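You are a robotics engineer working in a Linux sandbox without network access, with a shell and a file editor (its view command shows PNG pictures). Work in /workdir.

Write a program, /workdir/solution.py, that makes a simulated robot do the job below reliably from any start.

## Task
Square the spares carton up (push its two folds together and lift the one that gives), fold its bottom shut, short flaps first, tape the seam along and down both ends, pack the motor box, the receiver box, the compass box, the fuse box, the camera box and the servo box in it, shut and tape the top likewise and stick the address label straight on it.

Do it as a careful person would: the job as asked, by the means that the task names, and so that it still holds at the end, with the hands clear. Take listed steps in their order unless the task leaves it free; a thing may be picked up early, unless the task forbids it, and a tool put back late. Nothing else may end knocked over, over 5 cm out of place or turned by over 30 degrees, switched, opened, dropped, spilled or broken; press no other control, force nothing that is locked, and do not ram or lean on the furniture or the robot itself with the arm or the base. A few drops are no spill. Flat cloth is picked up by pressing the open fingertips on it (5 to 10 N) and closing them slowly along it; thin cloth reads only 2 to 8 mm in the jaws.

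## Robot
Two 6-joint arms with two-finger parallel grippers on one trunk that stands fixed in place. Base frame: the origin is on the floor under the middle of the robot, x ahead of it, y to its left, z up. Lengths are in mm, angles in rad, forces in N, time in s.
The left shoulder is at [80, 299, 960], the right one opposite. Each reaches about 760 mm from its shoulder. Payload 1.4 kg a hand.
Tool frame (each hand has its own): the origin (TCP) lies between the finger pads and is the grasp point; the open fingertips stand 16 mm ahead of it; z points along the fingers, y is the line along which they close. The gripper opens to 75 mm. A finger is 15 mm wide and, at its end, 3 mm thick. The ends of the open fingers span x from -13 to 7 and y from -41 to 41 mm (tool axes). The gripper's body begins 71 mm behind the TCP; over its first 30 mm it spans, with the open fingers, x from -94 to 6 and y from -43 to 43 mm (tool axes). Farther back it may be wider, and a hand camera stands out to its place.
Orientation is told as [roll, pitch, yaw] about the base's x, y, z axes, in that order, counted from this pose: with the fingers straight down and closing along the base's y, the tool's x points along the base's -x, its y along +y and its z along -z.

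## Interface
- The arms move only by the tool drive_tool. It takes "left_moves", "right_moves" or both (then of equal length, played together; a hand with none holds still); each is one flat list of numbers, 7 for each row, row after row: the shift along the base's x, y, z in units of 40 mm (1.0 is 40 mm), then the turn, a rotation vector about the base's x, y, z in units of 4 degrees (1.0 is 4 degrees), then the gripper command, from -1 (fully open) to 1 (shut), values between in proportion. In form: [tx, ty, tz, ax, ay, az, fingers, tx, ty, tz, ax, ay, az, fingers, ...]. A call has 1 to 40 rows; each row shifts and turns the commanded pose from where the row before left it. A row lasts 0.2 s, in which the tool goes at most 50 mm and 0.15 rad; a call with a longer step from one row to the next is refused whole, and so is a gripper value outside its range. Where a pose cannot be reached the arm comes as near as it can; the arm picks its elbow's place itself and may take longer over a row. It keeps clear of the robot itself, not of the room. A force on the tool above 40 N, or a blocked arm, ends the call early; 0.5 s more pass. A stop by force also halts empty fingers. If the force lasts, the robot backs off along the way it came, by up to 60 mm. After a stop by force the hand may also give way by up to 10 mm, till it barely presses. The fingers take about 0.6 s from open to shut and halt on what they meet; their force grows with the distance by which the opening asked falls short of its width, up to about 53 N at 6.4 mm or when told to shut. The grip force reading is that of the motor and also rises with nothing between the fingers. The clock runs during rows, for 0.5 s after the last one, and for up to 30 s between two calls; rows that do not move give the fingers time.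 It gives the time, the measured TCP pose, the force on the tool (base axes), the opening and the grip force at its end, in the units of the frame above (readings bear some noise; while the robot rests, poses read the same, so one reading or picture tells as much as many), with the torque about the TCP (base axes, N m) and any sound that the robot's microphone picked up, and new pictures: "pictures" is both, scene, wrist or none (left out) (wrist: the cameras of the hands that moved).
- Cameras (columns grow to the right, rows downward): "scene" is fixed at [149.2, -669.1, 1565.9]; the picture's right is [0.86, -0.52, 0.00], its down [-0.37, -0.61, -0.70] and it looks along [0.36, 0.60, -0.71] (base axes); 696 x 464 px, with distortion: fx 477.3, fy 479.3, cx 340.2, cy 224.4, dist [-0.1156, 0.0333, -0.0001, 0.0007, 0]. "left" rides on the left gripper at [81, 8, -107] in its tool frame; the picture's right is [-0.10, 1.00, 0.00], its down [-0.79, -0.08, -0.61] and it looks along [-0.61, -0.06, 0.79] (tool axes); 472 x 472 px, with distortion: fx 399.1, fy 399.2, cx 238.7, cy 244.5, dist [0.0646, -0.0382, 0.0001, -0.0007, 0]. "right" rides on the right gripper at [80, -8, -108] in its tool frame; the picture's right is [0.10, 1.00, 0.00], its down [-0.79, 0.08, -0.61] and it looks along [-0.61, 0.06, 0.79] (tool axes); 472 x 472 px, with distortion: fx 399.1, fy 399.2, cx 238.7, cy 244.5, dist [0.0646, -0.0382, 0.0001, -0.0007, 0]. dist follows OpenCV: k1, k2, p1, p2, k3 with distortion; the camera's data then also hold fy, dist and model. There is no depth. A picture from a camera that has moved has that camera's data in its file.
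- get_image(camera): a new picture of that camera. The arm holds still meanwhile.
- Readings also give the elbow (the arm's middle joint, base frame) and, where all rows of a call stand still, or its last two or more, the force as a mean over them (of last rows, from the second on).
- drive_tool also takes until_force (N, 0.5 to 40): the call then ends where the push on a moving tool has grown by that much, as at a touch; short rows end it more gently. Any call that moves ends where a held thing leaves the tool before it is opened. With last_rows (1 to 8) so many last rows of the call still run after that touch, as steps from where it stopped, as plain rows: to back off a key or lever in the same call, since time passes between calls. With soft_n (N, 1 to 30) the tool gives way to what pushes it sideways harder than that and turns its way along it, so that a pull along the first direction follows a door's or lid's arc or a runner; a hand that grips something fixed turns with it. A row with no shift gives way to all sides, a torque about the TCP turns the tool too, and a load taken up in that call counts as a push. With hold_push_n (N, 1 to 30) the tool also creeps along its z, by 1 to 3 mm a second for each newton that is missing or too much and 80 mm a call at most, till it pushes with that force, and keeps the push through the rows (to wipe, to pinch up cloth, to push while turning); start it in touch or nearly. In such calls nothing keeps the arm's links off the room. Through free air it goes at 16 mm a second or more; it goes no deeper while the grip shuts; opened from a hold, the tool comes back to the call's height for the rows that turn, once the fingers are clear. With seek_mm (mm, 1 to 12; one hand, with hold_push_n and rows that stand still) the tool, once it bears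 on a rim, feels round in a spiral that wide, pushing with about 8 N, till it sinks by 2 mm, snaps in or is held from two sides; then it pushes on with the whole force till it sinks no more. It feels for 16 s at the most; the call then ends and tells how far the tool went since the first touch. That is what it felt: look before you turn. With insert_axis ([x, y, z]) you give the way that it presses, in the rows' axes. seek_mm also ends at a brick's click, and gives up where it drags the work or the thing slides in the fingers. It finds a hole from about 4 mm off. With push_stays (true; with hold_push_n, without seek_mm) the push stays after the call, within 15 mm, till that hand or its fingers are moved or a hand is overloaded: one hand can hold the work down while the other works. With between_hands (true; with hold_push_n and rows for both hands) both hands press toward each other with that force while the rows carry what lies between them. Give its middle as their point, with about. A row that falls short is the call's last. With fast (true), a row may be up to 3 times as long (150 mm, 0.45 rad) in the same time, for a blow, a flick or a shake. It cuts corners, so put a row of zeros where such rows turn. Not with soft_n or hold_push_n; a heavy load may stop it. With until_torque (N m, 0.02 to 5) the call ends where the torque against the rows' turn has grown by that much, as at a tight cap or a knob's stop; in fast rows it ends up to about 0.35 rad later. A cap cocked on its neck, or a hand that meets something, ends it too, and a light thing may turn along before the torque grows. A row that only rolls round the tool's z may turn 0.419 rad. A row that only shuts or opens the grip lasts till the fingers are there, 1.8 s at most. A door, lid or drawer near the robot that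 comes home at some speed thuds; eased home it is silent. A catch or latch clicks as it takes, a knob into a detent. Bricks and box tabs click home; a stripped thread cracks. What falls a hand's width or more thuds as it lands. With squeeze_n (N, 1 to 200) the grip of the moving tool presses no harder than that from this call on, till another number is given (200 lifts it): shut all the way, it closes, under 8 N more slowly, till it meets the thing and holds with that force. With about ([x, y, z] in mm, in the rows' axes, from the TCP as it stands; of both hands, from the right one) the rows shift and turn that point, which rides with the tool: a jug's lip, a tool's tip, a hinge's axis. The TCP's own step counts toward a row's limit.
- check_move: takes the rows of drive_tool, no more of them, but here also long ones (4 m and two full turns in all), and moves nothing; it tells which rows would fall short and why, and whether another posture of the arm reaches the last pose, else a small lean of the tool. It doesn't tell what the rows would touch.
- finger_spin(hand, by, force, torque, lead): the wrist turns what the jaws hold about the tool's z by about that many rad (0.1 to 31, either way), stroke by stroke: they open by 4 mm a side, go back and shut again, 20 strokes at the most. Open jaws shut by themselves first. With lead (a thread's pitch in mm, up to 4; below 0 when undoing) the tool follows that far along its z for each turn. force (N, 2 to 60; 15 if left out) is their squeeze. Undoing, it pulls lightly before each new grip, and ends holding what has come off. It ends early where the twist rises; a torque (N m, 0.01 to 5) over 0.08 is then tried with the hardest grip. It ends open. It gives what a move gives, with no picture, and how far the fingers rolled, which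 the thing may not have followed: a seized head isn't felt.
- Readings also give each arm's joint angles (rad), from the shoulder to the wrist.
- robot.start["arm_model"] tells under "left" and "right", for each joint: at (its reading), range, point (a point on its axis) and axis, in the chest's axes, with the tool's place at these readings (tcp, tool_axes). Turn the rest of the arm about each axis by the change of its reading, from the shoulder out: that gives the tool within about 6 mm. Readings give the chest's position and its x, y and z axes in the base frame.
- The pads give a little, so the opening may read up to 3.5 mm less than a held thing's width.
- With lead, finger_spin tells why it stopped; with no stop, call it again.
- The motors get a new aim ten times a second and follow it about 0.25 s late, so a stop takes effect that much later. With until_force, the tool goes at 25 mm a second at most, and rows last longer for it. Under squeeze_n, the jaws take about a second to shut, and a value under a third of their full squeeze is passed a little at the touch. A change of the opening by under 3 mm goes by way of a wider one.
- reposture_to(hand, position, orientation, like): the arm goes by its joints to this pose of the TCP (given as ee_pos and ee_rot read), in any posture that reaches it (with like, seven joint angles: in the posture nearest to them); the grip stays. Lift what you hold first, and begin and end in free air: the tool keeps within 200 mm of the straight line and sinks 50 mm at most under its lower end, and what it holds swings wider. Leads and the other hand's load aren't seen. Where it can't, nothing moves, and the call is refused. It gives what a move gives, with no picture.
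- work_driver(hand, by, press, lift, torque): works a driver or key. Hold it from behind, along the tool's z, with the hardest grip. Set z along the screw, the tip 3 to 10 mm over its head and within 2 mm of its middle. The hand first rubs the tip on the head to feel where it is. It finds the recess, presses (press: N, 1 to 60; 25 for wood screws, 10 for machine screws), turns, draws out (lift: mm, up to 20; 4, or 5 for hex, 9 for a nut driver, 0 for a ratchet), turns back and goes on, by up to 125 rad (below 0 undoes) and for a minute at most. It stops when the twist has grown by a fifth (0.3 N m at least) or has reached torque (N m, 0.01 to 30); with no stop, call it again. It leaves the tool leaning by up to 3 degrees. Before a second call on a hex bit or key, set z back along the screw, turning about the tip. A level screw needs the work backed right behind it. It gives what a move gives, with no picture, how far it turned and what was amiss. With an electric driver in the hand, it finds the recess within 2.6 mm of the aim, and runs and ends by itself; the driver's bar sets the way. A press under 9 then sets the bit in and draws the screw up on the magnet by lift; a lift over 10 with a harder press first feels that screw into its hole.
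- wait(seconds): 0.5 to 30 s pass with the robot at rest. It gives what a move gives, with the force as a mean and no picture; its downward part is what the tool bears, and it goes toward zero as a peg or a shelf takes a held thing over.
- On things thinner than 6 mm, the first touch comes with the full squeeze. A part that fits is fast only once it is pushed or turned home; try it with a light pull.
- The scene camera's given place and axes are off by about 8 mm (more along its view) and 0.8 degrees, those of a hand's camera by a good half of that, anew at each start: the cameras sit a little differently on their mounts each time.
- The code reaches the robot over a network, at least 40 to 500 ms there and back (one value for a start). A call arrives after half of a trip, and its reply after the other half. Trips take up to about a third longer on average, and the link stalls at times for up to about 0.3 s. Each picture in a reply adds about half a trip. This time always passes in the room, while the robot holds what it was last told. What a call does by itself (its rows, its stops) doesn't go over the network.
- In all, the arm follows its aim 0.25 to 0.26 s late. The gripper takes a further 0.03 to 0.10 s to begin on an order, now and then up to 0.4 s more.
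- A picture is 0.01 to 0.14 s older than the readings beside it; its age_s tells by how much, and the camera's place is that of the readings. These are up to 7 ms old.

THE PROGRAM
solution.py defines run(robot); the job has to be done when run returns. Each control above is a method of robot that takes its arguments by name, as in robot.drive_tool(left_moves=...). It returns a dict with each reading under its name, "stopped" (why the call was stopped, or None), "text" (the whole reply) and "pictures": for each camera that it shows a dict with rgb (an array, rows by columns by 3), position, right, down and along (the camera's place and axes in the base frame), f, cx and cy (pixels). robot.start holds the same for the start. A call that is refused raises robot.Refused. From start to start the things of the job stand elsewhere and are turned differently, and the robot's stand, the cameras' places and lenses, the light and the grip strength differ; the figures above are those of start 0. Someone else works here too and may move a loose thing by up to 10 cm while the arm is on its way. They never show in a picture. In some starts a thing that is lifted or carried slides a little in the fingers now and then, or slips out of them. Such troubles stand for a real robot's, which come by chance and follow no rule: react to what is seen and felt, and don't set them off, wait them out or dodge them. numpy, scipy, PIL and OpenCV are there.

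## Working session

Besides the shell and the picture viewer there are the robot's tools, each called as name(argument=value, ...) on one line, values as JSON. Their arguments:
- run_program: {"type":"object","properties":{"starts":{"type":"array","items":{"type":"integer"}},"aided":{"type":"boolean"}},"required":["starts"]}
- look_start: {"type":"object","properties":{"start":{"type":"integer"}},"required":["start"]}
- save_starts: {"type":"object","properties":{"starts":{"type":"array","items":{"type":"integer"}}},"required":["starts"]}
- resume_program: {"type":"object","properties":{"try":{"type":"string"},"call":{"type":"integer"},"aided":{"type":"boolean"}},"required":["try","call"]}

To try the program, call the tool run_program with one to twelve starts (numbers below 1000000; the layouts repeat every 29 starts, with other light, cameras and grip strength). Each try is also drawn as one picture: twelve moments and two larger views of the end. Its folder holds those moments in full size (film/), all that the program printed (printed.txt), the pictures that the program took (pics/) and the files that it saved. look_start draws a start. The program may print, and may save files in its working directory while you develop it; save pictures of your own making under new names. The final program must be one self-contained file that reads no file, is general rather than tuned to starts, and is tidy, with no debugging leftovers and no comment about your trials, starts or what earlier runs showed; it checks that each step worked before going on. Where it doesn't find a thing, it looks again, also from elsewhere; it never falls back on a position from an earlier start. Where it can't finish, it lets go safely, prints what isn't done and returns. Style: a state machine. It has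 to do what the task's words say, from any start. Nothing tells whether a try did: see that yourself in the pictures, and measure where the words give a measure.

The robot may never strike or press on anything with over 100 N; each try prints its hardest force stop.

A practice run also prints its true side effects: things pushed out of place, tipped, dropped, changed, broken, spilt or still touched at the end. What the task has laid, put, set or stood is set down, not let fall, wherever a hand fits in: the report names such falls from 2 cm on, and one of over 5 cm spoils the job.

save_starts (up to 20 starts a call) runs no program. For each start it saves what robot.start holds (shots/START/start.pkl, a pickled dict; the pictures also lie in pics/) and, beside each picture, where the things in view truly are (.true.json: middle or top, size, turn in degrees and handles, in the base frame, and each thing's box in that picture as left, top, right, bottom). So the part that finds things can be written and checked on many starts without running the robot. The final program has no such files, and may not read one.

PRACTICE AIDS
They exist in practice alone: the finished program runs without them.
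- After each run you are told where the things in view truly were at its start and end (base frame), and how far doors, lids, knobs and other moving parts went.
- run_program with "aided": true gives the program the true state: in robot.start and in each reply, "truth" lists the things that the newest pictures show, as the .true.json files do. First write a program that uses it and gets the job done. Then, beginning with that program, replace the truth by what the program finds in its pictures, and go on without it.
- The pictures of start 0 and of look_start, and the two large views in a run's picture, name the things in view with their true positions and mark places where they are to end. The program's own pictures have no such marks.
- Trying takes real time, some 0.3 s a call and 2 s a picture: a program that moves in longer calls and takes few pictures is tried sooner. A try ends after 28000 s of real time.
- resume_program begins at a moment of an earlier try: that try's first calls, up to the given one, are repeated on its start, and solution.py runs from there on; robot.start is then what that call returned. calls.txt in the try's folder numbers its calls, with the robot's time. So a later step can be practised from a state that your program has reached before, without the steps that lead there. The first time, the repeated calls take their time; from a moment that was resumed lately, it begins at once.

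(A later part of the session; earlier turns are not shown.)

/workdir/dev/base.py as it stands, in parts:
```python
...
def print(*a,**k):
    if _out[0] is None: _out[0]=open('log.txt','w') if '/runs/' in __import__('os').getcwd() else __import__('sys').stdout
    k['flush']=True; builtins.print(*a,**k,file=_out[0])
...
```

```bash
cd /workdir && cat dev/base.py dev/cart.py dev/opt.py dev/dry.py dev/sh.py dev/lg; ls shots/1 shots/1/*; cat shots/1/pics/*scene*.true.json | head -c 5000
```

```text
import numpy as np, pickle, time, cv2
from scipy.spatial.transform import Rotation as Rot
np.set_printoptions(precision=2, suppress=True, linewidth=200)
X, Y, Z = np.eye(3)
DOWN = np.diag([-1.0, 1.0, -1.0])
SIDE = {'left': 1.0, 'right': -1.0}
rad = np.radians; deg = np.degrees
def V(*a): return np.array(a, float)
def rpy2R(rpy): return Rot.from_euler('xyz', rpy).as_matrix() @ DOWN
def R2rpy(R): return Rot.from_matrix(R @ DOWN).as_euler('xyz')
def rotv(v): return Rot.from_rotvec(v).as_matrix()
def logR(R): return Rot.from_matrix(R).as_rotvec()
def Rx(a): c,s=np.cos(a),np.sin(a); return np.array([[1,0,0],[0,c,-s],[0,s,c]])
def Ry(a): c,s=np.cos(a),np.sin(a); return np.array([[c,0,s],[0,1,0],[-s,0,c]])
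def Rz(a): c,s=np.cos(a),np.sin(a); return np.array([[c,-s,0],[s,c,0],[0,0,1]])
def unit(v):
    v = np.asarray(v, float); return v / np.linalg.norm(v)
def frame(z, x):
    z = unit(z); x = np.asarray(x, float); x = unit(x - z * (x @ z))
    return np.column_stack([x, np.cross(z, x), z])
def ypr(yaw=0, pitch=0, roll=0):
    """degrees; pitch>0 raises the fingers toward the yaw direction; roll about the tool's z"""
    return Rz(rad(yaw)) @ Ry(-rad(pitch)) @ DOWN @ Rz(rad(roll))
# joints: yaw, shoulder, elbow, wrist pitch, wrist yaw (0 = straight), roll
QLO = V(-2.55, -1.536, 0.035, -1.536, -1.536, -2.059)
QHI = V(2.55, 2.059, 3.054, 1.536, 1.536, 2.059)
TOOL0 = np.array([[0, 0, 1], [0, 1, 0], [-1, 0, 0.]])
def qread(h, a):
    s = -SIDE[h]
    return V(s*a[0], a[1], a[3], a[4], -s*(a[5]-np.pi/2), s*a[6])
def fk(h, q, full=False):
    b = V(60, 300*SIDE[h], 960); R1 = Rz(q[0])
    p2 = b + R1 @ V(20, 0, 0); R2 = R1 @ Ry(q[1])
    p3 = p2 + R2 @ V(0, 0, 264); R3 = R2 @ Ry(q[2]-np.pi/2)
    p4 = p3 + R3 @ V(245, 0, 60); R4 = R3 @ Ry(q[3])
    p5 = p4 + R4 @ V(74, 0, 0); R5 = R4 @ Rz(q[4])
    R6 = R5 @ Rx(q[5]); p = p5 + R6 @ V(166.35, 0, -44)
    if full: return p, R6 @ TOOL0, np.array([b,p2,p3,p4,p5,p5]), np.array([Z,R1[:,1],R1[:,1],R1[:,1],R4[:,2],R5[:,0]])
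    return p, R6 @ TOOL0
def ik(h, p, R):
    w = p - 166.35*R[:,2] - 44*R[:,0] - V(60, 300*SIDE[h], 960)
    q1 = np.arctan2(w[1], w[0]); M = Rz(-q1) @ R @ TOOL0.T
    q5 = np.arcsin(np.clip(M[1,0],-1,1)); phi = np.arctan2(-M[2,0], M[0,0]); q6 = np.arctan2(-M[1,2], M[1,1])
    if phi < -2: phi += 2*np.pi
    r = np.hypot(w[0], w[1]) - 20 - 74*np.cos(phi); z = w[2] + 74*np.sin(phi)
    L1, L2 = 264., np.hypot(245, 60); d = np.hypot(r, z)
    c = (d*d - L1*L1 - L2*L2)/(2*L1*L2)
    bend = np.arccos(np.clip(c,-1,1))
    q2 = np.arctan2(r, z) - np.arctan2(L2*np.sin(bend), L1+L2*np.cos(bend))
    q3 = bend + np.arctan2(60,245)
    q = V(q1, q2, q3, phi - q2 - q3 + np.pi/2, q5, q6)
    margin = min((q-QLO).min(), (QHI-q).min(), (L1+L2-d-4)/100)
    return q, margin
class Bot:
    def __init__(s, robot, verbose=True):
        s.robot = robot; s.r = robot.start; s.n = 0; s.log=[]; s.verbose=verbose
        s.cmd = {h: s.pose(h) for h in SIDE}
        s.grip = {h: (1.0 if s.r[h+'_grip_force']>3 else float(np.clip(1-s.r[h+'_width']/37.5,-1,1))) for h in SIDE}
        s.truth={}; s.watch=['C']; s.keep(s.r,'start')
    def pose(s, h): return np.array(s.r[h+'_ee_pos'],float), rpy2R(s.r[h+'_ee_rot'])
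    def q(s,h): return qread(h, s.r[h+'_joint angles'])
    def force(s,h): return np.array(s.r[h+'_ft_force'])
    def keep(s, r, tag=''):
        s.r = {**s.r, **r} if 'left_ee_pos' not in r else r
        for t in r.get('truth') or []: s.truth[t['name'].replace('spares carton','C')] = dict(t, n=s.n)
        s.log.append(dict({k:v for k,v in r.items() if k!='pictures'}, tag=tag, n=s.n, cmd=dict(s.cmd), grip=dict(s.grip), pictures={c:{k:v for k,v in P.items() if k!='rgb'} for c,P in (r.get('pictures') or {}).items()}))
        for c,P in (r.get('pictures') or {}).items(): cv2.imwrite(f'p{s.n:03d}_{c}.png', np.ascontiguousarray(P['rgb'][:,:,::-1]))
        pickle.dump(s.log, open('log.pkl','wb'))
    def show(s, hands, tag=''):
        r = s.r
        extra = [l for l in r['text'].split('\n') if not l.startswith(('clock','left_','right_','chest','left joints','right joints'))]
        out=f"#{s.n} {tag} t={r['clock']}"
        for h in hands:
            p,R = s.pose(h)
            out+=f" | {h[0].upper()} p={p.round(1)} e={(p-s.cmd[h][0]).round(1)} eR={deg(logR(R@s.cmd[h][1].T)).round(1)} F={s.force(h)} w={r[h+'_width']} g={r[h+'_grip_force']}"
        print(out, ' '.join(extra), flush=True)
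    def angles(s):
        o=[]
        for k,t in s.truth.items():
            if t['n']!=s.n: continue
            if 'now' in t: o.append(''.join(w[:2] for w in k.split()[1:])+f"={t['now']:.0f}")
            elif k in s.watch: o.append(f"{k}:{t.get('centre',t.get('top'))} y{t['yaw']} t{t.get('tilt')}")
        print('      truth', ' '.join(sorted(o)))
    def play(s, paths, pics='none', tag='', **kw):
        """paths: hand -> list of (p, R, grip)"""
        N = max(len(v) for v in paths.values())
        paths = {h: list(v) + [v[-1]]*(N-len(v)) for h, v in paths.items()}
        for h,v in paths.items():
            m=[ik(h,p,R)[1] for p,R,g in v]
            if min(m)<0: i=int(np.argmin(m)); print('  !! unreachable',h,i,v[i][0],ik(h,*v[i][:2]))
        for a in range(0, N, 40):
            args = {}
            for h, v in paths.items():
                p0, R0 = s.cmd[h]; rows = []
                for p, R, g in v[a:a+40]:
                    rows += list((p-p0)/40) + list(deg(logR(R@R0.T))/4) + [g]
                    p0, R0 = p, R
                args[h+'_moves'] = [float(x) for x in rows]; s.cmd[h] = (p0, R0); s.grip[h] = g
            r = s.robot.drive_tool(pictures=pics if a+40>=N else 'none', **args, **kw); s.n += 1
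            s.keep(r,tag); s.show(paths, tag)
            if r.get('pictures'): s.angles()
            if r['stopped'] or 'out of reach' in r['text']:
                for h in paths: s.cmd[h] = s.pose(h)
                break
        return r
    def line(s, h, p=None, R=None, g=None, v=30., w=0.12, start=None):
        p0, R0 = (start or s.cmd[h])[:2]; p = p0 if p is None else np.array(p,float); R = R0 if R is None else R
        g = (start[2] if start else s.grip[h]) if g is None else g
        rv = logR(R@R0.T); n = int(max(np.linalg.norm(p-p0)/v, np.linalg.norm(rv)/w))+1
        return [(p0+(p-p0)*t, rotv(rv*t)@R0, g) for t in np.arange(1,n+1)/n]
    def via(s,h,pts,**kw):
        out=[]
        for pt in pts: out+=s.line(h,*pt,start=out[-1] if out else None,**kw)
        return out
    def joint(s, h, p, R, g=None, v=40., w=0.13):
        g = s.grip[h] if g is None else g
        q0 = np.clip(ik(h,*s.cmd[h])[0],QLO,QHI); q1,m = ik(h,np.array(p,float),R)
        if m<0: print('  !! unreachable goal',h,p,q1,m); q1=np.clip(q1,QLO+.01,QHI-.01); q1[2]=max(q1[2],0.5)
        P=[fk(h,q0+(q1-q0)*t) for t in np.linspace(0,1,21)]
        n=int(20*max(max(np.linalg.norm(a[0]-b[0])/v, np.linalg.norm(logR(a[1]@b[1].T))/w) for a,b in zip(P,P[1:])))+1
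        return [(*fk(h,q0+(q1-q0)*t), g) for t in np.arange(1,n+1)/n]
    def go(s, h, p=None, R=None, g=None, v=30., w=0.12, hold=0, **kw):
        l=s.line(h,p,R,g,v,w); return s.play({h: l+[l[-1]]*hold}, **kw)
    def jgo(s, h, p, R, g=None, hold=0, **kw):
        l=s.joint(h,p,R,g); return s.play({h: l+[l[-1]]*hold}, **kw)
    def pic(s, *cams):
        for c in cams:
            r = s.robot.get_image(camera=c); s.n += 1; s.keep(r,'pic'); print(f'#{s.n} pic {c}'); s.angles()
        return r
CAMP={'left':V(81,8,-107),'right':V(80,-8,-108)}
CAMD={'left':unit([-.61,-.06,.79]),'right':unit([-.61,.06,.79])}
def view(h, target, dist, R):
    """TCP place from which the hand's camera sees the target above the fingers"""
    d=unit(CAMD[h]+0.25*V(.79,0,.61))
    return np.array(target,float)-R@(CAMP[h]+dist*d)
KQ = V(80,80,80,10,10,10)*1000
def jac(h,q,at):
    p,R,P,A=fk(h,q,True); return np.vstack([np.cross(A,at-P).T,A.T])
def press(h,p,R,F,at=None):
    q,m=ik(h,np.array(p,float),R); at=p+16*R[:,2] if at is None else at
    return fk(h,q+jac(h,q,at)[:3].T@np.array(F,float)/KQ)
class Cam:
    def __init__(s,P,rgb=None):
        s.rgb=P.get('rgb') if rgb is None else rgb
        s.p=np.array(P['position'],float); U,_,W=np.linalg.svd(np.column_stack([P['right'],P['down'],P['along']])); s.R=U@W
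        s.K=np.array([[P['f'],0,P['cx']],[0,P.get('fy',P['f']),P['cy']],[0,0,1.]]); s.d=np.array(P.get('dist',[0]*5),float)
    def project(s,pts):
        c=(np.asarray(pts,float)-s.p)@s.R; z=np.maximum(c[...,2],1e-3); x=c[...,0]/z; y=c[...,1]/z
        r=np.minimum(x*x+y*y,1.5); k1,k2,p1,p2,k3=s.d; g=1+r*(k1+r*(k2+r*k3))
        return np.stack([(x*g+2*p1*x*y+p2*(r+2*x*x))*s.K[0,0]+s.K[0,2],(y*g+p1*(r+2*y*y)+2*p2*x*y)*s.K[1,1]+s.K[1,2]],-1)
    def ray(s,px):
        n=cv2.undistortPoints(np.asarray(px,float).reshape(-1,1,2),s.K,s.d).reshape(-1,2)
        return np.c_[n,np.ones(len(n))]@s.R.T
    def hit(s,px,z):
        d=s.ray(px); return s.p+d*((z-s.p[2])/d[:,2])[:,None]
    def ortho(s,o,u,v,nu,nv):
        g=o+np.arange(nu)[None,:,None]*u+np.arange(nv)[:,None,None]*v
        m=s.project(g).astype(np.float32)
        return cv2.remap(s.rgb,m[...,0],m[...,1],cv2.INTER_LINEAR)
def polyline(im,cam,pts,col=(255,0,0),closed=True,k=1):
    pts=np.array(pts,float); 
    if closed: pts=np.r_[pts,pts[:1]]
    d=np.concatenate([np.linspace(a,b,8) for a,b in zip(pts,pts[1:])])
    cv2.polylines(im,[np.clip(((cam.project(d)+.5)*k-.5)*16,-1e6,1e6).astype(np.int32)],False,col,1,cv2.LINE_AA,4)
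def resume(robot, run):
    import glob
    b=Bot(robot); L=pickle.load(open(glob.glob(f'/workdir/runs/{run}*/log.pkl')[0],'rb'))
    r=min([r for r in L if 'clock' in r],key=lambda r:abs(r['clock']-robot.start['clock']))
    print('resumed at',r['n'],r['clock'],robot.start['clock'],[(V(*r[h+'_ee_pos'])-robot.start[h+'_ee_pos']) for h in SIDE])
    b.cmd=dict(r['cmd']); b.n=r['n']; b.grip=dict(r.get('grip',b.grip))
    b.log=[x for x in L if x['n']<=b.n]
    for x in b.log:
        for t in x.get('truth') or []: b.truth[t['name'].replace('spares carton','C')] = dict(t, n=x['n'])
    return b
import builtins
_out=[None]
def print(*a,**k):
    if _out[0] is None: _out[0]=open('log.txt','w') if '/runs/' in __import__('os').getcwd() else __import__('sys').stdout
    k['flush']=True; builtins.print(*a,**k,file=_out[0])
class Fake:
    """follows commands exactly; for checking reach offline"""
    class Refused(Exception): pass
    def __init__(s,start):
        s.start=start; s.r=dict(start); s.P={h:(V(*start[h+'_ee_pos']),rpy2R(start[h+'_ee_rot'])) for h in SIDE}
    def drive_tool(s,pictures='none',**k):
        for h in SIDE:
            rows=np.array(k.get(h+'_moves',[])).reshape(-1,7)
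            for r in rows:
                assert np.linalg.norm(r[:3])*40<=50 and np.linalg.norm(rad(r[3:6]*4))<=.15, r
                s.P[h]=(s.P[h][0]+r[:3]*40,rotv(rad(r[3:6]*4))@s.P[h][1])
            s.r[h+'_ee_pos']=s.P[h][0]; s.r[h+'_ee_rot']=R2rpy(s.P[h][1])
        s.r['clock']=round(s.r['clock']+.7+.2*max(len(k.get(h+'_moves',[])) for h in SIDE)/7,1)
        return dict(s.r,stopped=None,text='',pictures={})
    def wait(s,seconds): return s.drive_tool()
    def get_image(s,camera): return dict(stopped=None,text='',pictures={})
def loaded(h,p,R,loads):
    """command pose at which the arm rests at p,R while it exerts the forces F at the points"""
    q,m=ik(h,np.array(p,float),R)
    if m<0: print('  !! unreachable (loaded)',h,p,q,round(m,2))
    return fk(h,q+sum(jac(h,q,at)[:3].T@np.array(F,float) for at,F in loads)/KQ)
from base import *
from scipy.optimize import least_squares
def parts(c,M,th):
    u,v,w=M.T; a=u*np.cos(th)+w*np.sin(th); n=u*np.sin(th)-w*np.cos(th)
    mid={'front':c-80*a-1.5*w,'back':c+80*a+1.5*w,'left':c-110*u-1.5*n,'right':c+110*u+1.5*n}; o={}
    for k,m in mid.items():
        o['C' if k=='front' else f'C {k} wall']=m; H=50.5 if k in('front','back') else 47
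        o[f'C {k} top flap']=m+H*v; o[f'C {k} bottom flap']=m-H*v
    return o
def true_carton(things):
    T={t['name'].replace('spares carton','C'):t for t in things}
    obs={k:V(*t['pivot' if 'flap' in k else 'centre']) for k,t in T.items() if k=='C' or 'wall' in k or 'flap' in k}
    th=[rad(180-t['now'] if 'back' in k else t['now']) for k,t in T.items() if 'wall' in k]
    if len(obs)<3: return None
    best=None
    for R0 in Rot.create_group('O').as_matrix()[::2]:
        def res(x):
            M=rotv(x[3:6])@R0; P=parts(x[:3],M,x[6]); r=[P[k]-p for k,p in obs.items()]+[[200*(x[6]-th[0]) if th else 2*(x[6]-1.57)]]
            for k,t in T.items():
                if 'wall' in k: r.append(60*(V(*t['axis'])+M[:,1]))
            return np.concatenate(r)
        f=least_squares(res,np.r_[np.mean(list(obs.values()),0),0,0,0,th[0] if th else 1.57],max_nfev=25)
        if best is None or f.cost<best[0]: best=(f.cost,f.x[:3],rotv(f.x[3:6])@R0,f.x[6])
        if f.cost<15: break
    return best[1:]
def look(b,pic=True):
    if pic: b.pic('scene')
    r=true_carton([t for t in b.truth.values() if t['n']>=b.n-(1 if pic else 0)])
    if r is None: print('   carton not seen'); return None
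    c,M,th=r; print('   carton',c.round(0),'u',M[:,0],'v',M[:,1],'th',round(deg(th)))
    return r
from x1 import *
from base import Fake
st=pickle.load(open('/workdir/shots/0/start.pkl','rb')); M=Mover(Fake(st))
NAMES=[('upper',4),('fore',9),('wrist',11),('tip',15),('tip2',21),('finger',33),('fbase',41),('body',47),('motor',50),('rod',54),('cam',55),('load',999)]
def name(j): return [n for n,k in NAMES if j<k][0]
def score(steps,verbose=False,jm=200):
    """steps: list of (dict side->aim, blocks); returns list of slack values (mm)"""
    out=[]
    for k,(aims,blocks) in enumerate(steps):
        for h,a in aims.items():
            arm=M.arms[h]; q,m=arm.motors(a)
            g=M.gaps(h,arm.posture(a),a.opening,[PLINTH,*blocks],aims.get(OTHER[h],Aim(vec(100,SIDE[OTHER[h]]*600,1000),FINGERS_DOWN)))[0].copy()
            g[11:15]+=100; g[15:21]+=22; g[21:27]+=15; g[27:33]+=8; g[55:60]+=100; g[60:62]+=20; g[62:68]+=8
            out+= [g.min(),m*jm]
            if verbose: print(k,h,I(a.spot),'q',q,f'm {m:.2f} gap {g.min():.0f}',name(g.argmin()))
    return np.array(out)
def soft(v,T=4): return -T*np.log(np.exp(-(v-v.min())/T).sum())+v.min()
def maximize(fn,x0,sig,gens=25,pop=24,seed=0):
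    rng=np.random.default_rng(seed); x=np.array(x0,float); sig=np.ones(len(x))*sig; best=(fn(x),x)
    for g in range(gens):
        P=x+sig*rng.normal(size=(pop,len(x))); v=np.array([fn(p) for p in P]); i=np.argsort(-v)[:pop//4]
        if v[i[0]]>best[0]: best=(v[i[0]],P[i[0]])
        sig=.65*sig+.35*np.sqrt(((P[i]-x)**2).mean(0)); x=P[i].mean(0)
    return best
def carton(c,dd,flaps={},up=-1,shear=90):
    u=-heading(dd); return Carton(vec(*c),np.c_[u,up*Z,np.cross(u,up*Z)],shear,flaps)
import sys,os,glob,pickle,json,time
os.makedirs('/tmp/dry',exist_ok=True); os.chdir('/tmp/dry'); sys.path[:0]=['/workdir/dev','/workdir']
from base import Fake
if len(sys.argv)>2:
    L=pickle.load(open(glob.glob(f'/workdir/runs/{sys.argv[1]}*/log.pkl')[0],'rb')); T=[float(l.split()[1]) for l in open(glob.glob(f'/workdir/runs/{sys.argv[1]}*/calls.txt')[0]) if l.split()[0]==sys.argv[2]][0]; st=[r for r in L if 'clock' in r and r['clock']<=T+.05][-1]; st=dict(st,pictures={})
else: st=pickle.load(open(f'/workdir/shots/{sys.argv[1]}/start.pkl','rb')); st['truth']=json.load(open(f'/workdir/shots/{sys.argv[1]}/pics/000_scene.true.json'))['things']
import solution
f=Fake(st); t=time.time(); solution.run(f); print('clock',f.r['clock'],'cpu',round(time.time()-t,1))
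import sys,cv2,glob,numpy as np
R=glob.glob(f'/workdir/runs/{sys.argv[1]}*')[0]; H=int(sys.argv[2]); cols=int(sys.argv[3]); ims=[]
for a in sys.argv[4:]:
    c={'s':'scene','S':'scene','l':'left','r':'right'}[a[-1]]; im=cv2.imread(f'{R}/p{int(a[:-1]):03d}_{c}.png')
    if im is None: print('missing',a); continue
    if a[-1]=='s': im=im[90:350,190:450]
    im=cv2.resize(im,(int(im.shape[1]*H/im.shape[0]),H),interpolation=cv2.INTER_AREA if H<im.shape[0] else cv2.INTER_CUBIC)
    cv2.putText(im,a,(4,16),0,.55,(0,0,255),2); ims.append(im)
rows=[np.hstack(ims[i:i+cols]) for i in range(0,len(ims),cols)]; W=max(r.shape[1] for r in rows)
cv2.imwrite('/workdir/v/a.png',np.vstack([np.pad(r,((0,0),(0,W-r.shape[1]),(0,0))) for r in rows]))
#!/bin/bash
d=$(ls -d /workdir/runs/${1}* | tail -1); cut -c1-${2:-230} $d/log.txt | sed 's/[a-z]*fl=-\?[01] //g; s/bawa=[0-9]* //; s/riwa=[0-9]*//; s/  */ /g'
shots/1/start.pkl

shots/1:
pics
start.pkl

shots/1/pics:
000_left.json
000_left.png
000_left.true.json
000_right.json
000_right.png
000_right.true.json
000_scene.json
000_scene.png
000_scene.true.json
{"time_s": 0.0, "things": [{"name": "spares carton", "centre": [505.0, 117.0, 742.0], "size": [220.0, 101.0, 4.0], "yaw": -102.0, "tilt": 0, "foot_top_z": [740.0, 743.0]}, {"name": "motor box", "centre": [462.0, 337.0, 759.0], "size": [46.0, 46.0, 38.0], "yaw": -79.0, "tilt": 0, "foot_top_z": [740.0, 778.0], "box": [259, 158, 281, 183]}, {"name": "spares carton inside", "top": [461.0, 127.0, 823.0], "size": [208.0, 148.0], "yaw": -102.0}, {"name": "receiver box", "centre": [564.0, 432.0, 752.0], "size": [58.0, 38.0, 24.0], "yaw": 179.0, "tilt": 0, "foot_top_z": [740.0, 764.0], "box": [277, 131, 300, 150]}, {"name": "compass box", "centre": [555.0, 529.0, 754.0], "size": [50.0, 50.0, 28.0], "yaw":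 123.0, "tilt": 0, "foot_top_z": [740.0, 768.0], "box": [261, 112, 284, 133]}, {"name": "fuse box", "centre": [488.0, 444.0, 753.0], "size": [56.0, 36.0, 26.0], "yaw": -124.0, "tilt": 0, "foot_top_z": [740.0, 766.0], "box": [263, 137, 272, 156]}, {"name": "camera box", "centre": [383.0, 482.0, 758.0], "size": [56.0, 44.0, 36.0], "yaw": 82.0, "tilt": 0, "foot_top_z": [740.0, 776.0]}, {"name": "servo box", "centre": [625.0, 289.0, 754.0], "size": [60.0, 48.0, 28.0], "yaw": -67.0, "tilt": 0, "foot_top_z": [740.0, 768.0], "box": [315, 151, 340, 176]}, {"name": "address label", "centre": [600.0, -447.0, 815.0], "size": [76.0, 114.0, 0.0], "yaw": -113.0, "tilt": 0, "foot_top_z": [814.0, 816.0], "box": [444, 347, 503, 384]}, {"name": "spares carton back bottom flap", "centre": [381.0, -20.0, 751.0], "handles": [[342.0, -47.0, 751.0]], "moves": "turns", "axis": [-0.21, -0.98, 0.0], "pivot": [421.0, -28.0, 751.0], "now": 0.0, "shut_open": [90.0, 0.0], "box": [274, 239, 324, 315]}, {"name": "spares carton right bottom flap", "centre": [379.0, -50.0, 745.0], "handles": [[353.0, -18.0, 744.0]], "moves": "turns", "axis": [0.21, 0.98, -0.03], "pivot": [418.0, -59.0, 745.0], "now": -0.0, "shut_open": [90.0, 0.0], "box": [294, 307, 324, 315]}, {"name": "spares carton front bottom flap", "centre": [416.0, 137.0, 742.0], "handles": [[392.0, 178.0, 742.0]], "moves": "turns", "axis": [0.21, 0.98, 0.0], "pivot": [455.0, 128.0, 742.0], "now": 0.0, "shut_open": [90.0, 0.0], "box": [264, 209, 303, 264]}, {"name": "spares carton left bottom flap", "centre": [426.0, 165.0, 748.0], "handles": [[389.0, 147.0, 749.0]], "moves": "turns", "axis": [-0.21, -0.98, 0.03], "pivot": [466.0, 156.0, 748.0], "now": 0.0, "shut_open": [90.0, 0.0], "box": [266, 195, 305, 243]}, {"name": "spares carton back wall",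 "centre": [470.0, -39.0, 751.0], "moves": "turns", "axis": [-0.98, 0.21, 0.0], "pivot": [447.0, -147.0, 749.0], "now": 178.0, "shut_open": [90.0, 0.0], "box": [303, 229, 366, 308]}, {"name": "spares carton right wall", "centre": [464.0, -69.0, 745.0], "moves": "turns", "axis": [-0.98, 0.21, 0.0], "pivot": [481.0, 10.0, 743.0], "now": 2.0, "shut_open": [90.0, 0.0], "box": [327, 299, 364, 308]}, {"name": "spares carton left wall", "centre": [511.0, 146.0, 748.0], "moves": "turns", "axis": [-0.98, 0.21, 0.0], "pivot": [494.0, 68.0, 749.0], "now": 2.0, "shut_open": [90.0, 0.0], "box": [292, 188, 339, 237]}]}
```

View /workdir/start0/pics/000_scene.png

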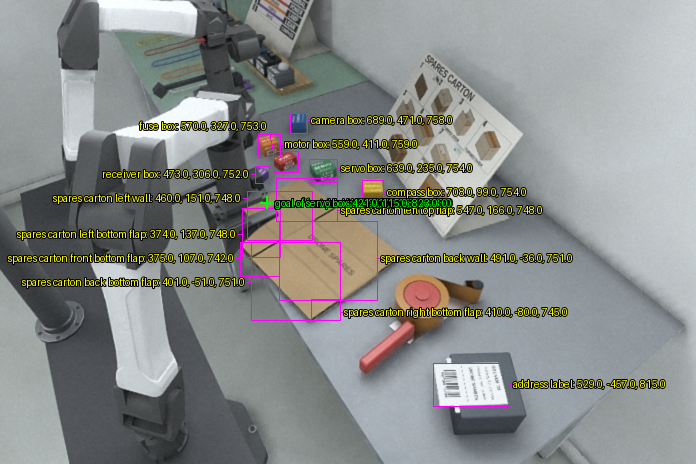

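```bash
cd /workdir && for r in 016 017 018 022 023 025 029; do echo "=== $r"; cat runs/${r}_start0/solution.py; done
```

```text
=== 016
import sys; sys.path.insert(0,'/workdir/dev')
from gun import *
def run(robot):
    b=Bot(robot)
    c=V(465,122,740); a=rad(-81); u=V(np.cos(a),np.sin(a),0); v=np.cross(Z,u)
    take_gun(b,*turn_gun(b,(552,-271,769),10,V(-70,-70,0),65))
    R=frame(-Z+v*.5,-v); tip=c-u*70+v*100+Z*8
    b.jgo('left',tip+Z*60,R,1); b.go('left',tip-16*R[:,2],v=15); b.go('left',*press('left',tip-16*R[:,2],R,-12*Z),v=15)
    g=Gun(b,c+u*250+Z*(12+12.5),-u)
    b.jgo('right',*g.at(0,60,60)); F=-6*Z
    g.mv((0,5,60)); g.mv((0,0,60,F),pics='scene')
    for s in (20,40,60,80): g.mv((s,0,60,F))
    b.pic('scene')
    g.mv((80,30,60),pics='scene')
    F=-12*Z
    g.mv((100,0,60),(100,0,60,F))
    for s in (120,140,160): g.mv((s,0,60,F))
    b.pic('scene')
    g.mv((170,30,60),pics='scene')
=== 017
import sys; sys.path.insert(0,'/workdir/dev')
from cart import *
def run(robot):
    b=resume(robot,'013')
    c=V(466,121,740); a=rad(-79); u=V(np.cos(a),np.sin(a),0); v=np.cross(Z,u)
    def at(s,z,tilt,fw=0.6):
        R=frame(-Z*np.cos(rad(tilt))+u*np.sin(rad(tilt))+v*fw,-v)
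        return (c+u*s+Z*z-16*R[:,2],R,1)
    def rt(th,off=0):
        t=rad(th); r=140; o=off
        return at(110+r*np.cos(t)+o*np.sin(t),3+r*np.sin(t)-o*np.cos(t),np.interp(th,[20,60,90,130],[-50,-45,-25,0]))
    def tp(th,F=0,up=0):
        p,R,g=at(160*np.cos(rad(th))-20,9+up+160*np.sin(rad(th)),15,.3); return (*press('left',p,R,-Z*F),1)
    b.play({'right':b.via('right',[rt(60,15),rt(78,10)]+[rt(t) for t in range(80,121,5)])})
    b.play({'left':b.via('left',[at(-190,50,50,0),at(-240,120,30,0),at(-200,190,15,.3),tp(120,0,30),tp(120),tp(120,4)],v=20)}); b.angles()
    b.play({'right':b.via('right',[rt(90,40)])}); b.angles()
    b.play({'left':b.via('left',[tp(t,3) for t in range(120,151,5)])}); b.angles()
    b.play({'left':b.via('left',[tp(t) for t in range(150,89,-5)]+[tp(90,0,30)])}); b.angles()
    c,M,th=look(b) or (V(466,121,823),np.c_[u,v,Z],1.57)
    def clamp(h,c,M,gap,F=0,lean=55,p0=22):
        u,v,w=M.T; n=-u*SIDE[h]; f=v*np.cos(rad(p0))-w*np.sin(rad(p0))
        R=frame(f*np.cos(rad(lean))-n*np.sin(rad(lean)),-n)
        tip=c+n*(113+gap); p=tip-R@V(5,0,16)
        return (*press(h,p,R,-n*F,tip),-.6)
    b.play({'left':b.via('left',[at(-200,190,15,.3)])})
    b.play({h:b.joint(h,*clamp(h,c,M,50)) for h in SIDE},pics='both')
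    b.play({h:b.via(h,[clamp(h,c,M,0),clamp(h,c,M,0,6)],v=10) for h in SIDE},pics='both')
    M2=np.c_[-Y,-Z,X]; c2=V(430,0,871); rv=logR(M2@M.T); P=[]
    for t in np.linspace(0,1,19):
        Mt=rotv(rv*t)@M; ct=c+(c2-c)*t; ct[2]=740+131*abs(Mt[2,1])+83*abs(Mt[2,2])+15; P.append((ct,Mt))
    b.play({h:b.via(h,[clamp(h,*p,0,6) for p in P]) for h in SIDE}); look(b)
    b.play({h:b.via(h,[clamp(h,c2,M2,0,6),clamp(h,c2,M2,0),clamp(h,c2,M2,40)],v=8) for h in SIDE},pics='both'); 
    c,M,th=look(b,0) or (c2,M2,1.57)
    def sf(h,a,r=62,off=5):
        n=-M[:,0]*SIDE[h]; t=rad(a); tip=c+n*110+Z*47+r*(Z*np.cos(t)-n*np.sin(t))+off*(n*np.cos(t)+Z*np.sin(t))
        l=rad(np.interp(a,[0,90,150],[45,30,15])); R=frame(-Z*np.cos(l)-n*np.sin(l)+X*.1,n)
        return tip-R@V(np.interp(a,[60,150],[-10,4]),0,16),R,1
    b.play({h:b.via(h,[sf(h,0,off=30)]) for h in SIDE},pics='both')
    for mx in (90,120,150):
        b.play({h:b.via(h,[sf(h,a) for a in range(0,mx+1,10)]) for h in SIDE},pics='both')
        b.play({h:b.via(h,[sf(h,a) for a in range(mx,-1,-10)]) for h in SIDE},pics='both')
    look(b,0)
=== 018
import sys; sys.path.insert(0,'/workdir/dev')
from dv import *
from b_things import *
class B(Dev,Mover):
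    def obstacles(s): return [PLINTH,*s.C.panels().values(),Block(vec(552,-271,769),turn(Z*rad(10)),vec(153,62,29)),Block(vec(419,287,752),np.eye(3),vec(35,35,12))]
    def look(s,*c):
        s.pic('scene',*c); r=s.true_carton(len(c))
        if r: s.C=replace(s.C,middle=r[0],axes=r[1],shear=np.degrees(r[2]))
def run(robot):
    b=B(robot).boot('017')
    u=heading(-75); b.C=Carton(vec(485,86,823),np.c_[u,np.cross(Z,u),Z],94)
    def clamp(h,C,gap,F=0,ph=40,lean=55):
        u,v,w=C.axes.T; n=-u*SIDE[h]; f=swing(np.cross(Z,u),-Z,ph)
        return Aim.at(C.middle+n*(113+gap)-v*28,frame(swing(f,-n,lean),-n),0,-n*F,vec(5,0,16))
    b.move(right=b.right.aim.shifted(vec(0,-40,10)))
    b.travel(**{h:clamp(h,b.C,40) for h in SIDE})
    b.move(speed=50,**{h:[clamp(h,b.C,0),clamp(h,b.C,0,5)] for h in SIDE})
    C=b.C; M=C.axes; M2=np.c_[-Y,-Z,X]; c2=vec(430,0,871); rv=turn_of(M2@M.T); P=[]
    for t in np.linspace(0,1,13):
        Mt=turn(rv*t)@M; ct=C.middle+(c2-C.middle)*t; ct[2]=740+131*abs(Mt[2,1])+83*abs(Mt[2,2])+15; P.append((Carton(ct,Mt),40+70*t))
    b.C=Carton(vec(2000,0,0),M)
    for k in (0,4,8):
        b.move(speed=80,**{h:[clamp(h,c,0,5,ph) for c,ph in P[k:k+5]] for h in SIDE}); b.true_carton(0)
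    b.C=C=Carton(c2,M2)
    b.move(speed=40,**{h:[clamp(h,C,0,5,110),clamp(h,C,0,0,110),clamp(h,C,40,0,110)] for h in SIDE}); b.look()
    C=b.C
    def sf(h,a,r=62,off=4):
        m,n,_,_=C.wall(h); tip=m+Z*47+r*swing(Z,-n,a)+off*swing(n,Z,a)
        R=frame(swing(-Z,-n,np.interp(a,[0,90,150],[45,35,25]))+X*.1,n)
        return Aim.at(tip,R,point=vec(np.interp(a,[60,150],[-10,4]),0,16))
    b.travel(**{h:sf(h,0,off=30) for h in SIDE})
    b.C=replace(C,flaps={('left',-1):170,('right',-1):170})
    for mx in (90,120,150):
        b.move(**{h:[sf(h,a) for a in range(0,mx+1,10)] for h in SIDE}); b.pic('scene')
        b.move(**{h:[sf(h,a) for a in range(mx,-1,-10)] for h in SIDE}); b.look('left','right')
=== 022
import sys; sys.path.insert(0,'/workdir/dev')
from x1 import *
def run(robot):
    b=B(robot).boot('018')
    u=heading(-88); b.C=C=Carton(vec(428,3,871),np.c_[u,-Z,np.cross(u,-Z)],75)
    def sf(h,a,r=64,off=4,F=1,yaw=-88):
        n=-heading(yaw)*SIDE[h]; tip=C.middle-X*(yaw+88)*.6+n*111.5+Z*47+r*swing(Z,-n,a)+off*swing(n,Z,a)
        R=frame(swing(-Z,-n,np.interp(a,[0,90,135,175],[45,39,30,6]))+X*(.05+(h=='right')*np.interp(a,[0,90,160],[.3,.1,0])),n)
        M=np.interp(a,[0,25,50,75,100,135,175],[0,.42,.5,.38,.25,.2,.2])
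        return Aim.at(tip,R,0,-F*M/r*1000*swing(n,Z,a),vec(np.interp(a,[60,150],[-10,4]),0,16))
    b.travel(**{h:sf(h,0,off=30) for h in SIDE})
    b.C=replace(C,middle=C.middle+X*1000)
    b.move(speed=60,**{h:[sf(h,0),sf(h,20),sf(h,20,yaw=-78),sf(h,20,yaw=-68)]+[sf(h,a,yaw=-68) for a in range(30,161,10)] for h in SIDE}); b.true_carton(0)
    b.move(**{h:[sf(h,a,F=0,yaw=-68) for a in range(160,-1,-10)] for h in SIDE}); 
    u=heading(-70); b.C=Carton(vec(428,3,871),np.c_[u,-Z,np.cross(u,-Z)],88)
    b.look()
    b.C.flaps.update({('left',-1):90,('right',-1):90})
    o,d,f=b.work()
    def lf(h,a,r=62,off=4,F=1):
        n=f*SIDE[h]; e=d*SIDE[h]; tip=o+n*81.5+r*swing(Z,-n,a)+off*swing(n,Z,a)
        R=pointing(bearing(-d)-5,48,0) if h=='left' else pointing(45,38,-75)
        M=np.interp(a,[0,25,50,75,100],[0,.42,.5,.38,.25])*1.4
        return Aim.at(tip,R,0,-F*M/r*1000*swing(n,Z,a),vec(2,0,16) if h=='left' else TIP)
    b.move(**{h:b.arms[h].aim.shifted(Y*SIDE[h]*40+Z*15-X*10) for h in SIDE})
    b.travel(**{h:lf(h,0,off=18) for h in SIDE})
    b.C.flaps.update({(k,-1):90 for k in WALLS})
    a0=0
    for a1 in (15,30,50,70,90):
        b.move(speed=60,**{h:[lf(h,a) for a in np.linspace(a0,a1,4)] for h in SIDE}); a0=a1; b.true_carton(0)
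    b.look('left','right')
=== 023
import sys; sys.path.insert(0,'/workdir/dev')
from x1 import *
def run(robot):
    b=B(robot).boot('022')
    u=heading(-75); b.C=Carton(vec(421,7,871),np.c_[u,-Z,np.cross(u,-Z)],90,{(k,-1):90 for k in WALLS})
    o,d,f=b.work()
    hold=lambda w,F,t:Aim.at(o+Z*2+f*t,pointing(bearing(-d),50),w,-Z*F,vec(4,0,16))
    b.move(left=hold(0,6,19),speed=40)
    b.play([{'left':hold(w,6,19-w/2)} for w in (8,16,24,32,38,38)])
    b.move(left=hold(38,17,0),rest=1); b.look('left')
    b.move(right=[b.right.aim.shifted(0*Z),b.right.aim.shifted(50*Z-f*60)]); b.look('right')
    b.fetch(); b.look()
    b.travel(right=b.roller(-155,-45,112)); b.look('right')
    b.move(right=[b.roller(-126,-45,112),b.roller(-126,-45,112,(5,0))],speed=50,rest=2); b.look()
    for z in (-25,-5): b.move(right=b.roller(-126,z,112,(5,0)),speed=50)
    b.look('left')
    b.move(right=[b.roller(-122,11,112,(4,-4)),b.roller(-110,15,112,(0,-6))],speed=50); b.look('left')
    for s in (-90,-70,-50): b.move(right=b.roller(s,15,112,(0,-6)),speed=50)
    b.look('left','right')
=== 025
import sys; sys.path.insert(0,'/workdir/dev')
from x1 import *
def run(robot):
    b=B(robot).boot('024')
    u=heading(-74); b.C=Carton(vec(421,5,871),np.c_[u,-Z,np.cross(u,-Z)],90,{(k,-1):90 for k in WALLS})
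    o,d,f=b.work()
    b.move(right=b.roller(110,20,92))
    for s in (140,168): b.move(right=b.roller(s,18,95),speed=50)
    b.look('left')
    for g in range(20,91,10):
        b.move(right=b.roller(113+55*cos(rad(g))+14*sin(rad(g)),1.5-55*sin(rad(g))+14*cos(rad(g)),np.interp(g,[0,50,90],[95,90,75])),speed=50)
        print('g',g)
        if 'snap' in b.heard: break
        if g in (50,70): b.look('left')
    b.look('left')
    b.move(right=b.roller(175,-30,95),speed=50); b.look('left')
    b.move(right=b.roller(175,30,105),speed=50); b.look('left')
=== 029
import sys; sys.path.insert(0,'/workdir/dev')
from x1 import *
def run(robot):
    b=B(robot).boot('028'); b.gun=[]; b.watch=['address label']
    u=heading(-71); b.C=Carton(vec(428,-3,871),np.c_[u,-Z,np.cross(u,-Z)],90,{(k,-1):90 for k in WALLS})
    o,d,f=b.work(); o=o+Z*1.5; pt=vec(-3,0,8); b.right.load=Load()
    p=o-f*58+d*45; e=heading(-38); n=np.cross(Z,e)
    Q=lambda z,w=0,s=0:Aim.at(p+Z*z-heading(20)*s,pointing(20,9,90),w,point=pt)
    L=lambda s,t,z,F=0:Aim.at(p+e*s+n*(10+t)+Z*z,pointing(-75,55,-20),0,-Z*F)
    b.travel(left=L(50,0,110).shifted(vec(10,60,0))); b.move(right=Q(60)); b.look('left')
    for z in (35,20,8): b.move(right=Q(z),speed=40); b.look('left')
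    b.move(left=[L(60,0,30),L(60,0,0),L(60,0,0,5)],speed=60); b.look('left')
    b.fingers('right',10); b.look('left')
    b.move(right=Q(8,10,15),speed=30); b.look('left')
    b.move(right=Q(8,10,50),speed=30); b.look('left')
    b.move(right=Q(30,10,90))
    b.move(left=[L(60,0,0),L(60,0,30),L(0,0,30)],speed=60); b.look('left')
    b.move(left=[L(0,0,0),L(0,0,0,5),L(0,0,0),L(20,0,80)],speed=60); b.look('left','right')
```

```bash
cd /workdir && python3 - <<'E'
import pickle,numpy as np
np.set_printoptions(precision=3,suppress=True)
st=pickle.load(open('shots/1/start.pkl','rb'))
print(st.keys())
print({k:v for k,v in st['pictures']['left'].items() if k!='rgb'})
print(st['arm_model']['left'])
L=pickle.load(open('runs/030_start1/log.pkl','rb'))
for r in L[3:8]:
    print(r['n'],list(r.keys()),[ (t['name'],t.get('box')) for t in r.get('truth') or []][:3])
E
python3 dev/sh.py 030_start1 236 6 $(ls runs/030_start1/p*left.png | head -12| sed 's/.*p0*\([0-9]*\)_left.png/\1l/')
```

```text
dict_keys(['stopped', 'text', 'clock', 'left_ee_pos', 'left_ee_rot', 'left_ft_force', 'left_torque', 'left_width', 'left_grip_force', 'left_joint angles', 'left_elbow', 'right_ee_pos', 'right_ee_rot', 'right_ft_force', 'right_torque', 'right_width', 'right_grip_force', 'right_joint angles', 'right_elbow', 'chest position', 'chest axes', 'pictures', 'arm_model'])
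{'position': array([ 218.9,  376.9, 1132.4]), 'right': array([0.106, 0.994, 0.005]), 'down': array([ 0.784, -0.087,  0.614]), 'along': array([ 0.611, -0.061, -0.789]), 'f': 399.1, 'cx': 238.7, 'cy': 244.5, 'fy': 399.2, 'dist': array([ 0.065, -0.038,  0.   , -0.001,  0.   ]), 'model': 'radial', 'age_s': 0.09}
{'at': [-0.23667, 0.08011, 0.0, 1.56329, 1.4954, 1.57481, -0.24504], 'range': [[-2.58309, 3.01942], [-1.53589, 2.05949], [0.0, 0.0], [0.03491, 3.05433], [-1.53589, 1.53589], [0.03491, 3.10669], [-2.05949, 2.05949]], 'point': [[60.0, 300.0, -40.9], [79.4, 304.7, 0.0], [79.4, 304.7, 0.0], [100.0, 309.6, 263.2], [341.8, 367.9, 305.2], [380.4, 377.3, 231.3], [342.0, 368.2, 195.9]], 'axis': [[0.0, 0.0, -1.0], [-0.2344, 0.9721, 0.0], [0.0, 0.0, 0.0], [-0.2344, 0.9721, 0.0], [-0.2344, 0.9721, 0.0], [0.9721, 0.2344, 0.0027], [-0.0017, -0.0045, 1.0]], 'slides': [False, False, False, False, False, False, False], 'tcp': [298.2, 369.1, 64.8], 'tool_axes': [[-1.0, 0.0084, -0.0017], [0.0084, 1.0, 0.0045], [0.0017, 0.0045, -1.0]]}
3 ['stopped', 'text', 'clock', 'left_ee_pos', 'left_ee_rot', 'left_ft_force', 'left_torque', 'left_width', 'left_grip_force', 'left_joint angles', 'left_elbow', 'right_ee_pos', 'right_ee_rot', 'right_ft_force', 'right_torque', 'right_width', 'right_grip_force', 'right_joint angles', 'right_elbow', "left joints allow a turn about the tool's z of", 'chest position', 'chest axes', 'truth', 'n', 'cmd', 'aim', 'load', 'offsets', 'joints', 'widths', 'pictures'] [('spares carton', None), ('motor box', None), ('spares carton inside', None)]
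4 ['stopped', 'text', 'clock', 'left_ee_pos', 'left_ee_rot', 'left_ft_force', 'left_mean force', 'left_torque', 'left_width', 'left_grip_force', 'left_joint angles', 'left_elbow', 'right_ee_pos', 'right_ee_rot', 'right_ft_force', 'right_mean force', 'right_torque', 'right_width', 'right_grip_force', 'right_joint angles', 'right_elbow', "left joints allow a turn about the tool's z of", 'chest position', 'chest axes', 'truth', 'n', 'cmd', 'aim', 'load', 'offsets', 'joints', 'widths', 'pictures'] [('spares carton', None), ('motor box', None), ('spares carton inside', None)]
5 ['stopped', 'text', 'taken', 'truth', 'n', 'cmd', 'aim', 'load', 'offsets', 'joints', 'widths', 'pictures'] [('spares carton', None), ('motor box', None), ('spares carton inside', None)]
6 ['stopped', 'text', 'clock', 'left_ee_pos', 'left_ee_rot', 'left_ft_force', 'left_torque', 'left_width', 'left_grip_force', 'left_joint angles', 'left_elbow', 'right_ee_pos', 'right_ee_rot', 'right_ft_force', 'right_torque', 'right_width', 'right_grip_force', 'right_joint angles', 'right_elbow', "left joints allow a turn about the tool's z of", 'chest position', 'chest axes', 'truth', 'n', 'cmd', 'aim', 'load', 'offsets', 'joints', 'widths', 'pictures'] [('spares carton', None), ('motor box', None), ('spares carton inside', None)]
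7 ['stopped', 'text', 'clock', 'left_ee_pos', 'left_ee_rot', 'left_ft_force', 'left_mean force', 'left_torque', 'left_width', 'left_grip_force', 'left_joint angles', 'left_elbow', 'right_ee_pos', 'right_ee_rot', 'right_ft_force', 'right_mean force', 'right_torque', 'right_width', 'right_grip_force', 'right_joint angles', 'right_elbow', "left joints allow a turn about the tool's z of", 'chest position', 'chest axes', 'truth', 'n', 'cmd', 'aim', 'load', 'offsets', 'joints', 'widths', 'pictures'] [('spares carton', None), ('motor box', None), ('spares carton inside', None)]Traceback (most recent call last):
  File "/workdir/dev/sh.py", line 4, in <module>
    c={'s':'scene','S':'scene','l':'left','r':'right'}[a[-1]]; im=cv2.imread(f'{R}/p{int(a[:-1]):03d}_{c}.png')
                                                                                     ~~~^^^^^^^^
ValueError: invalid literal for int() with base 10: ''
```

View /workdir/v/a.png

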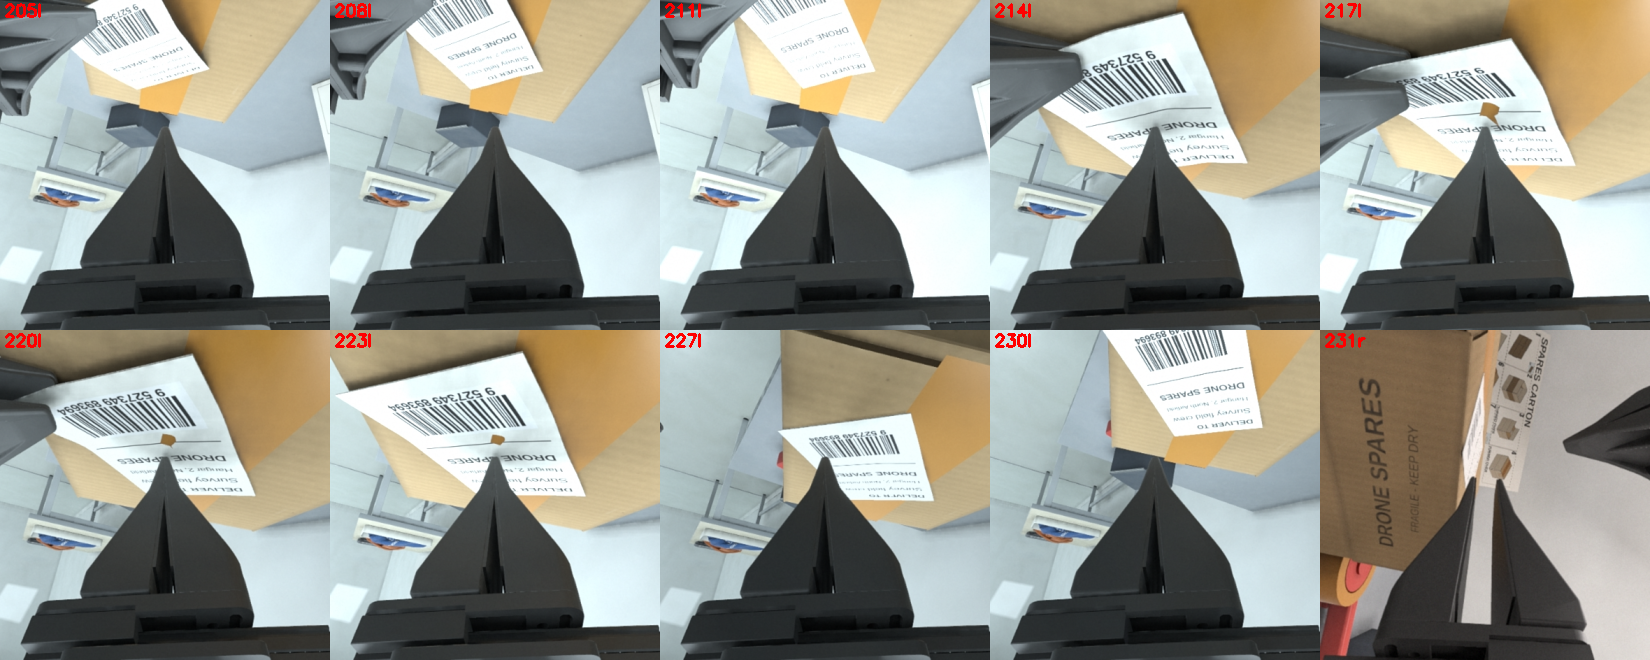

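```bash
cd /workdir && python3 dev/sh.py 030_start1 260 6 $(ls runs/030_start1/p*left.png | tail -12| sed 's/.*p0*\([0-9]*\)_left.png/\1l/'); python3 - <<'E'
import pickle,numpy as np
L=pickle.load(open('runs/030_start1/log.pkl','rb'))
for r in L[5:30]:
    if 'left' in r['pictures']: print(r['n'],[(t['name'].replace('spares carton','C'),t.get('box')) for t in r['truth'] if 'box' in t['name']])
E
cat runs/013_start0/solution.py runs/012_start0/solution.py
```

```text
5 [('motor box', None), ('receiver box', None), ('compass box', None), ('fuse box', None), ('camera box', None), ('servo box', None)]
8 [('motor box', None), ('receiver box', None), ('compass box', None), ('fuse box', None), ('camera box', None), ('servo box', None)]
12 [('motor box', None), ('receiver box', None), ('compass box', None), ('fuse box', None), ('camera box', None), ('servo box', None)]
15 [('motor box', None), ('receiver box', None), ('compass box', None), ('fuse box', None), ('camera box', None), ('servo box', None)]
19 [('motor box', None), ('receiver box', None), ('compass box', None), ('fuse box', None), ('camera box', None), ('servo box', None)]
22 [('motor box', None), ('receiver box', None), ('compass box', None), ('fuse box', None), ('camera box', None), ('servo box', None)]
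26 [('motor box', None), ('receiver box', None), ('compass box', None), ('fuse box', None), ('servo box', None)]
29 [('motor box', None), ('receiver box', None), ('compass box', None), ('fuse box', None), ('servo box', None)]
import sys; sys.path.insert(0,'/workdir/dev')
from base import *
def run(robot):
    b=resume(robot,'011')
    c=V(461,128,740); a=rad(-79); u=V(np.cos(a),np.sin(a),0); v=np.cross(Z,u)
    def at(s,z,tilt,fw=0.6):
        R=frame(-Z*np.cos(rad(tilt))+u*np.sin(rad(tilt))+v*fw,-v)
        return (c+u*s+Z*z-16*R[:,2],R,1)
    def rt(th,off=0):
        t=rad(th); r=140; o=6+off
        return at(110+r*np.cos(t)+o*np.sin(t),3+r*np.sin(t)-o*np.cos(t),np.interp(th,[20,60,90,130],[-50,-45,-25,0]))
    def re(th):
        t=rad(th); return at(110+160*np.cos(t)-4,160*np.sin(t)-8,-35)
    b.play({'left':b.via('left',[at(-125,120,40,0),at(-116,0,40,0)]),'right':b.via('right',[at(285,25,-35)])})
    b.play({'right':b.via('right',[re(t) for t in range(19,80,5)]+[rt(80),rt(90)])}); b.angles()
    for mx in (110,125,140):
        b.play({'right':b.via('right',[rt(t) for t in range(90,mx+1,5)]+[rt(mx)]*2)},pics='scene')
        for lo in range(mx-15,60,-15):
            b.play({'right':b.via('right',[rt(lo+10),rt(lo+5),rt(lo)])}); b.angles()
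        if mx==110: b.play({'left':b.via('left',[at(-116,2,60,0)])})
    b.play({'right':b.via('right',[re(t) for t in range(65,15,-5)])},pics='both')
import sys; sys.path.insert(0,'/workdir/dev')
from base import *
def run(robot):
    b=resume(robot,'011')
    c=V(461,128,740); a=rad(-79); u=V(np.cos(a),np.sin(a),0); v=np.cross(Z,u)
    def at(s,z,tilt,fw=0):
        R=frame(-Z*np.cos(rad(tilt))+u*np.sin(rad(tilt))+v*fw,-v)
        return (c+u*s+Z*z-16*R[:,2],R,1)
    def rt(th,off=0):
        t=rad(th); r=140; o=6+off
        return at(110+r*np.cos(t)+o*np.sin(t),3+r*np.sin(t)-o*np.cos(t),np.interp(th,[20,60,90,130],[-50,-45,-25,0]))
    def re(th):
        t=rad(th); return at(110+160*np.cos(t)-4,160*np.sin(t)-8,-35)
    b.play({'left':b.via('left',[at(-125,120,50),at(-116,0,50)]),'right':b.via('right',[at(285,25,-35)])})
    b.play({'right':b.via('right',[re(t) for t in range(19,80,5)]+[rt(80),rt(90)])}); b.angles()
    for mx in (110,125,140):
        b.play({'right':b.via('right',[rt(t) for t in range(90,mx+1,5)]+[rt(mx)]*2)},pics='scene')
        for lo in range(mx-15,60,-15):
            b.play({'right':b.via('right',[rt(lo+10),rt(lo+5),rt(lo)])}); b.angles()
        if mx==110: b.play({'left':b.via('left',[at(-116,4,70)])})
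    b.play({'right':b.via('right',[re(t) for t in range(65,15,-5)])},pics='both')
```

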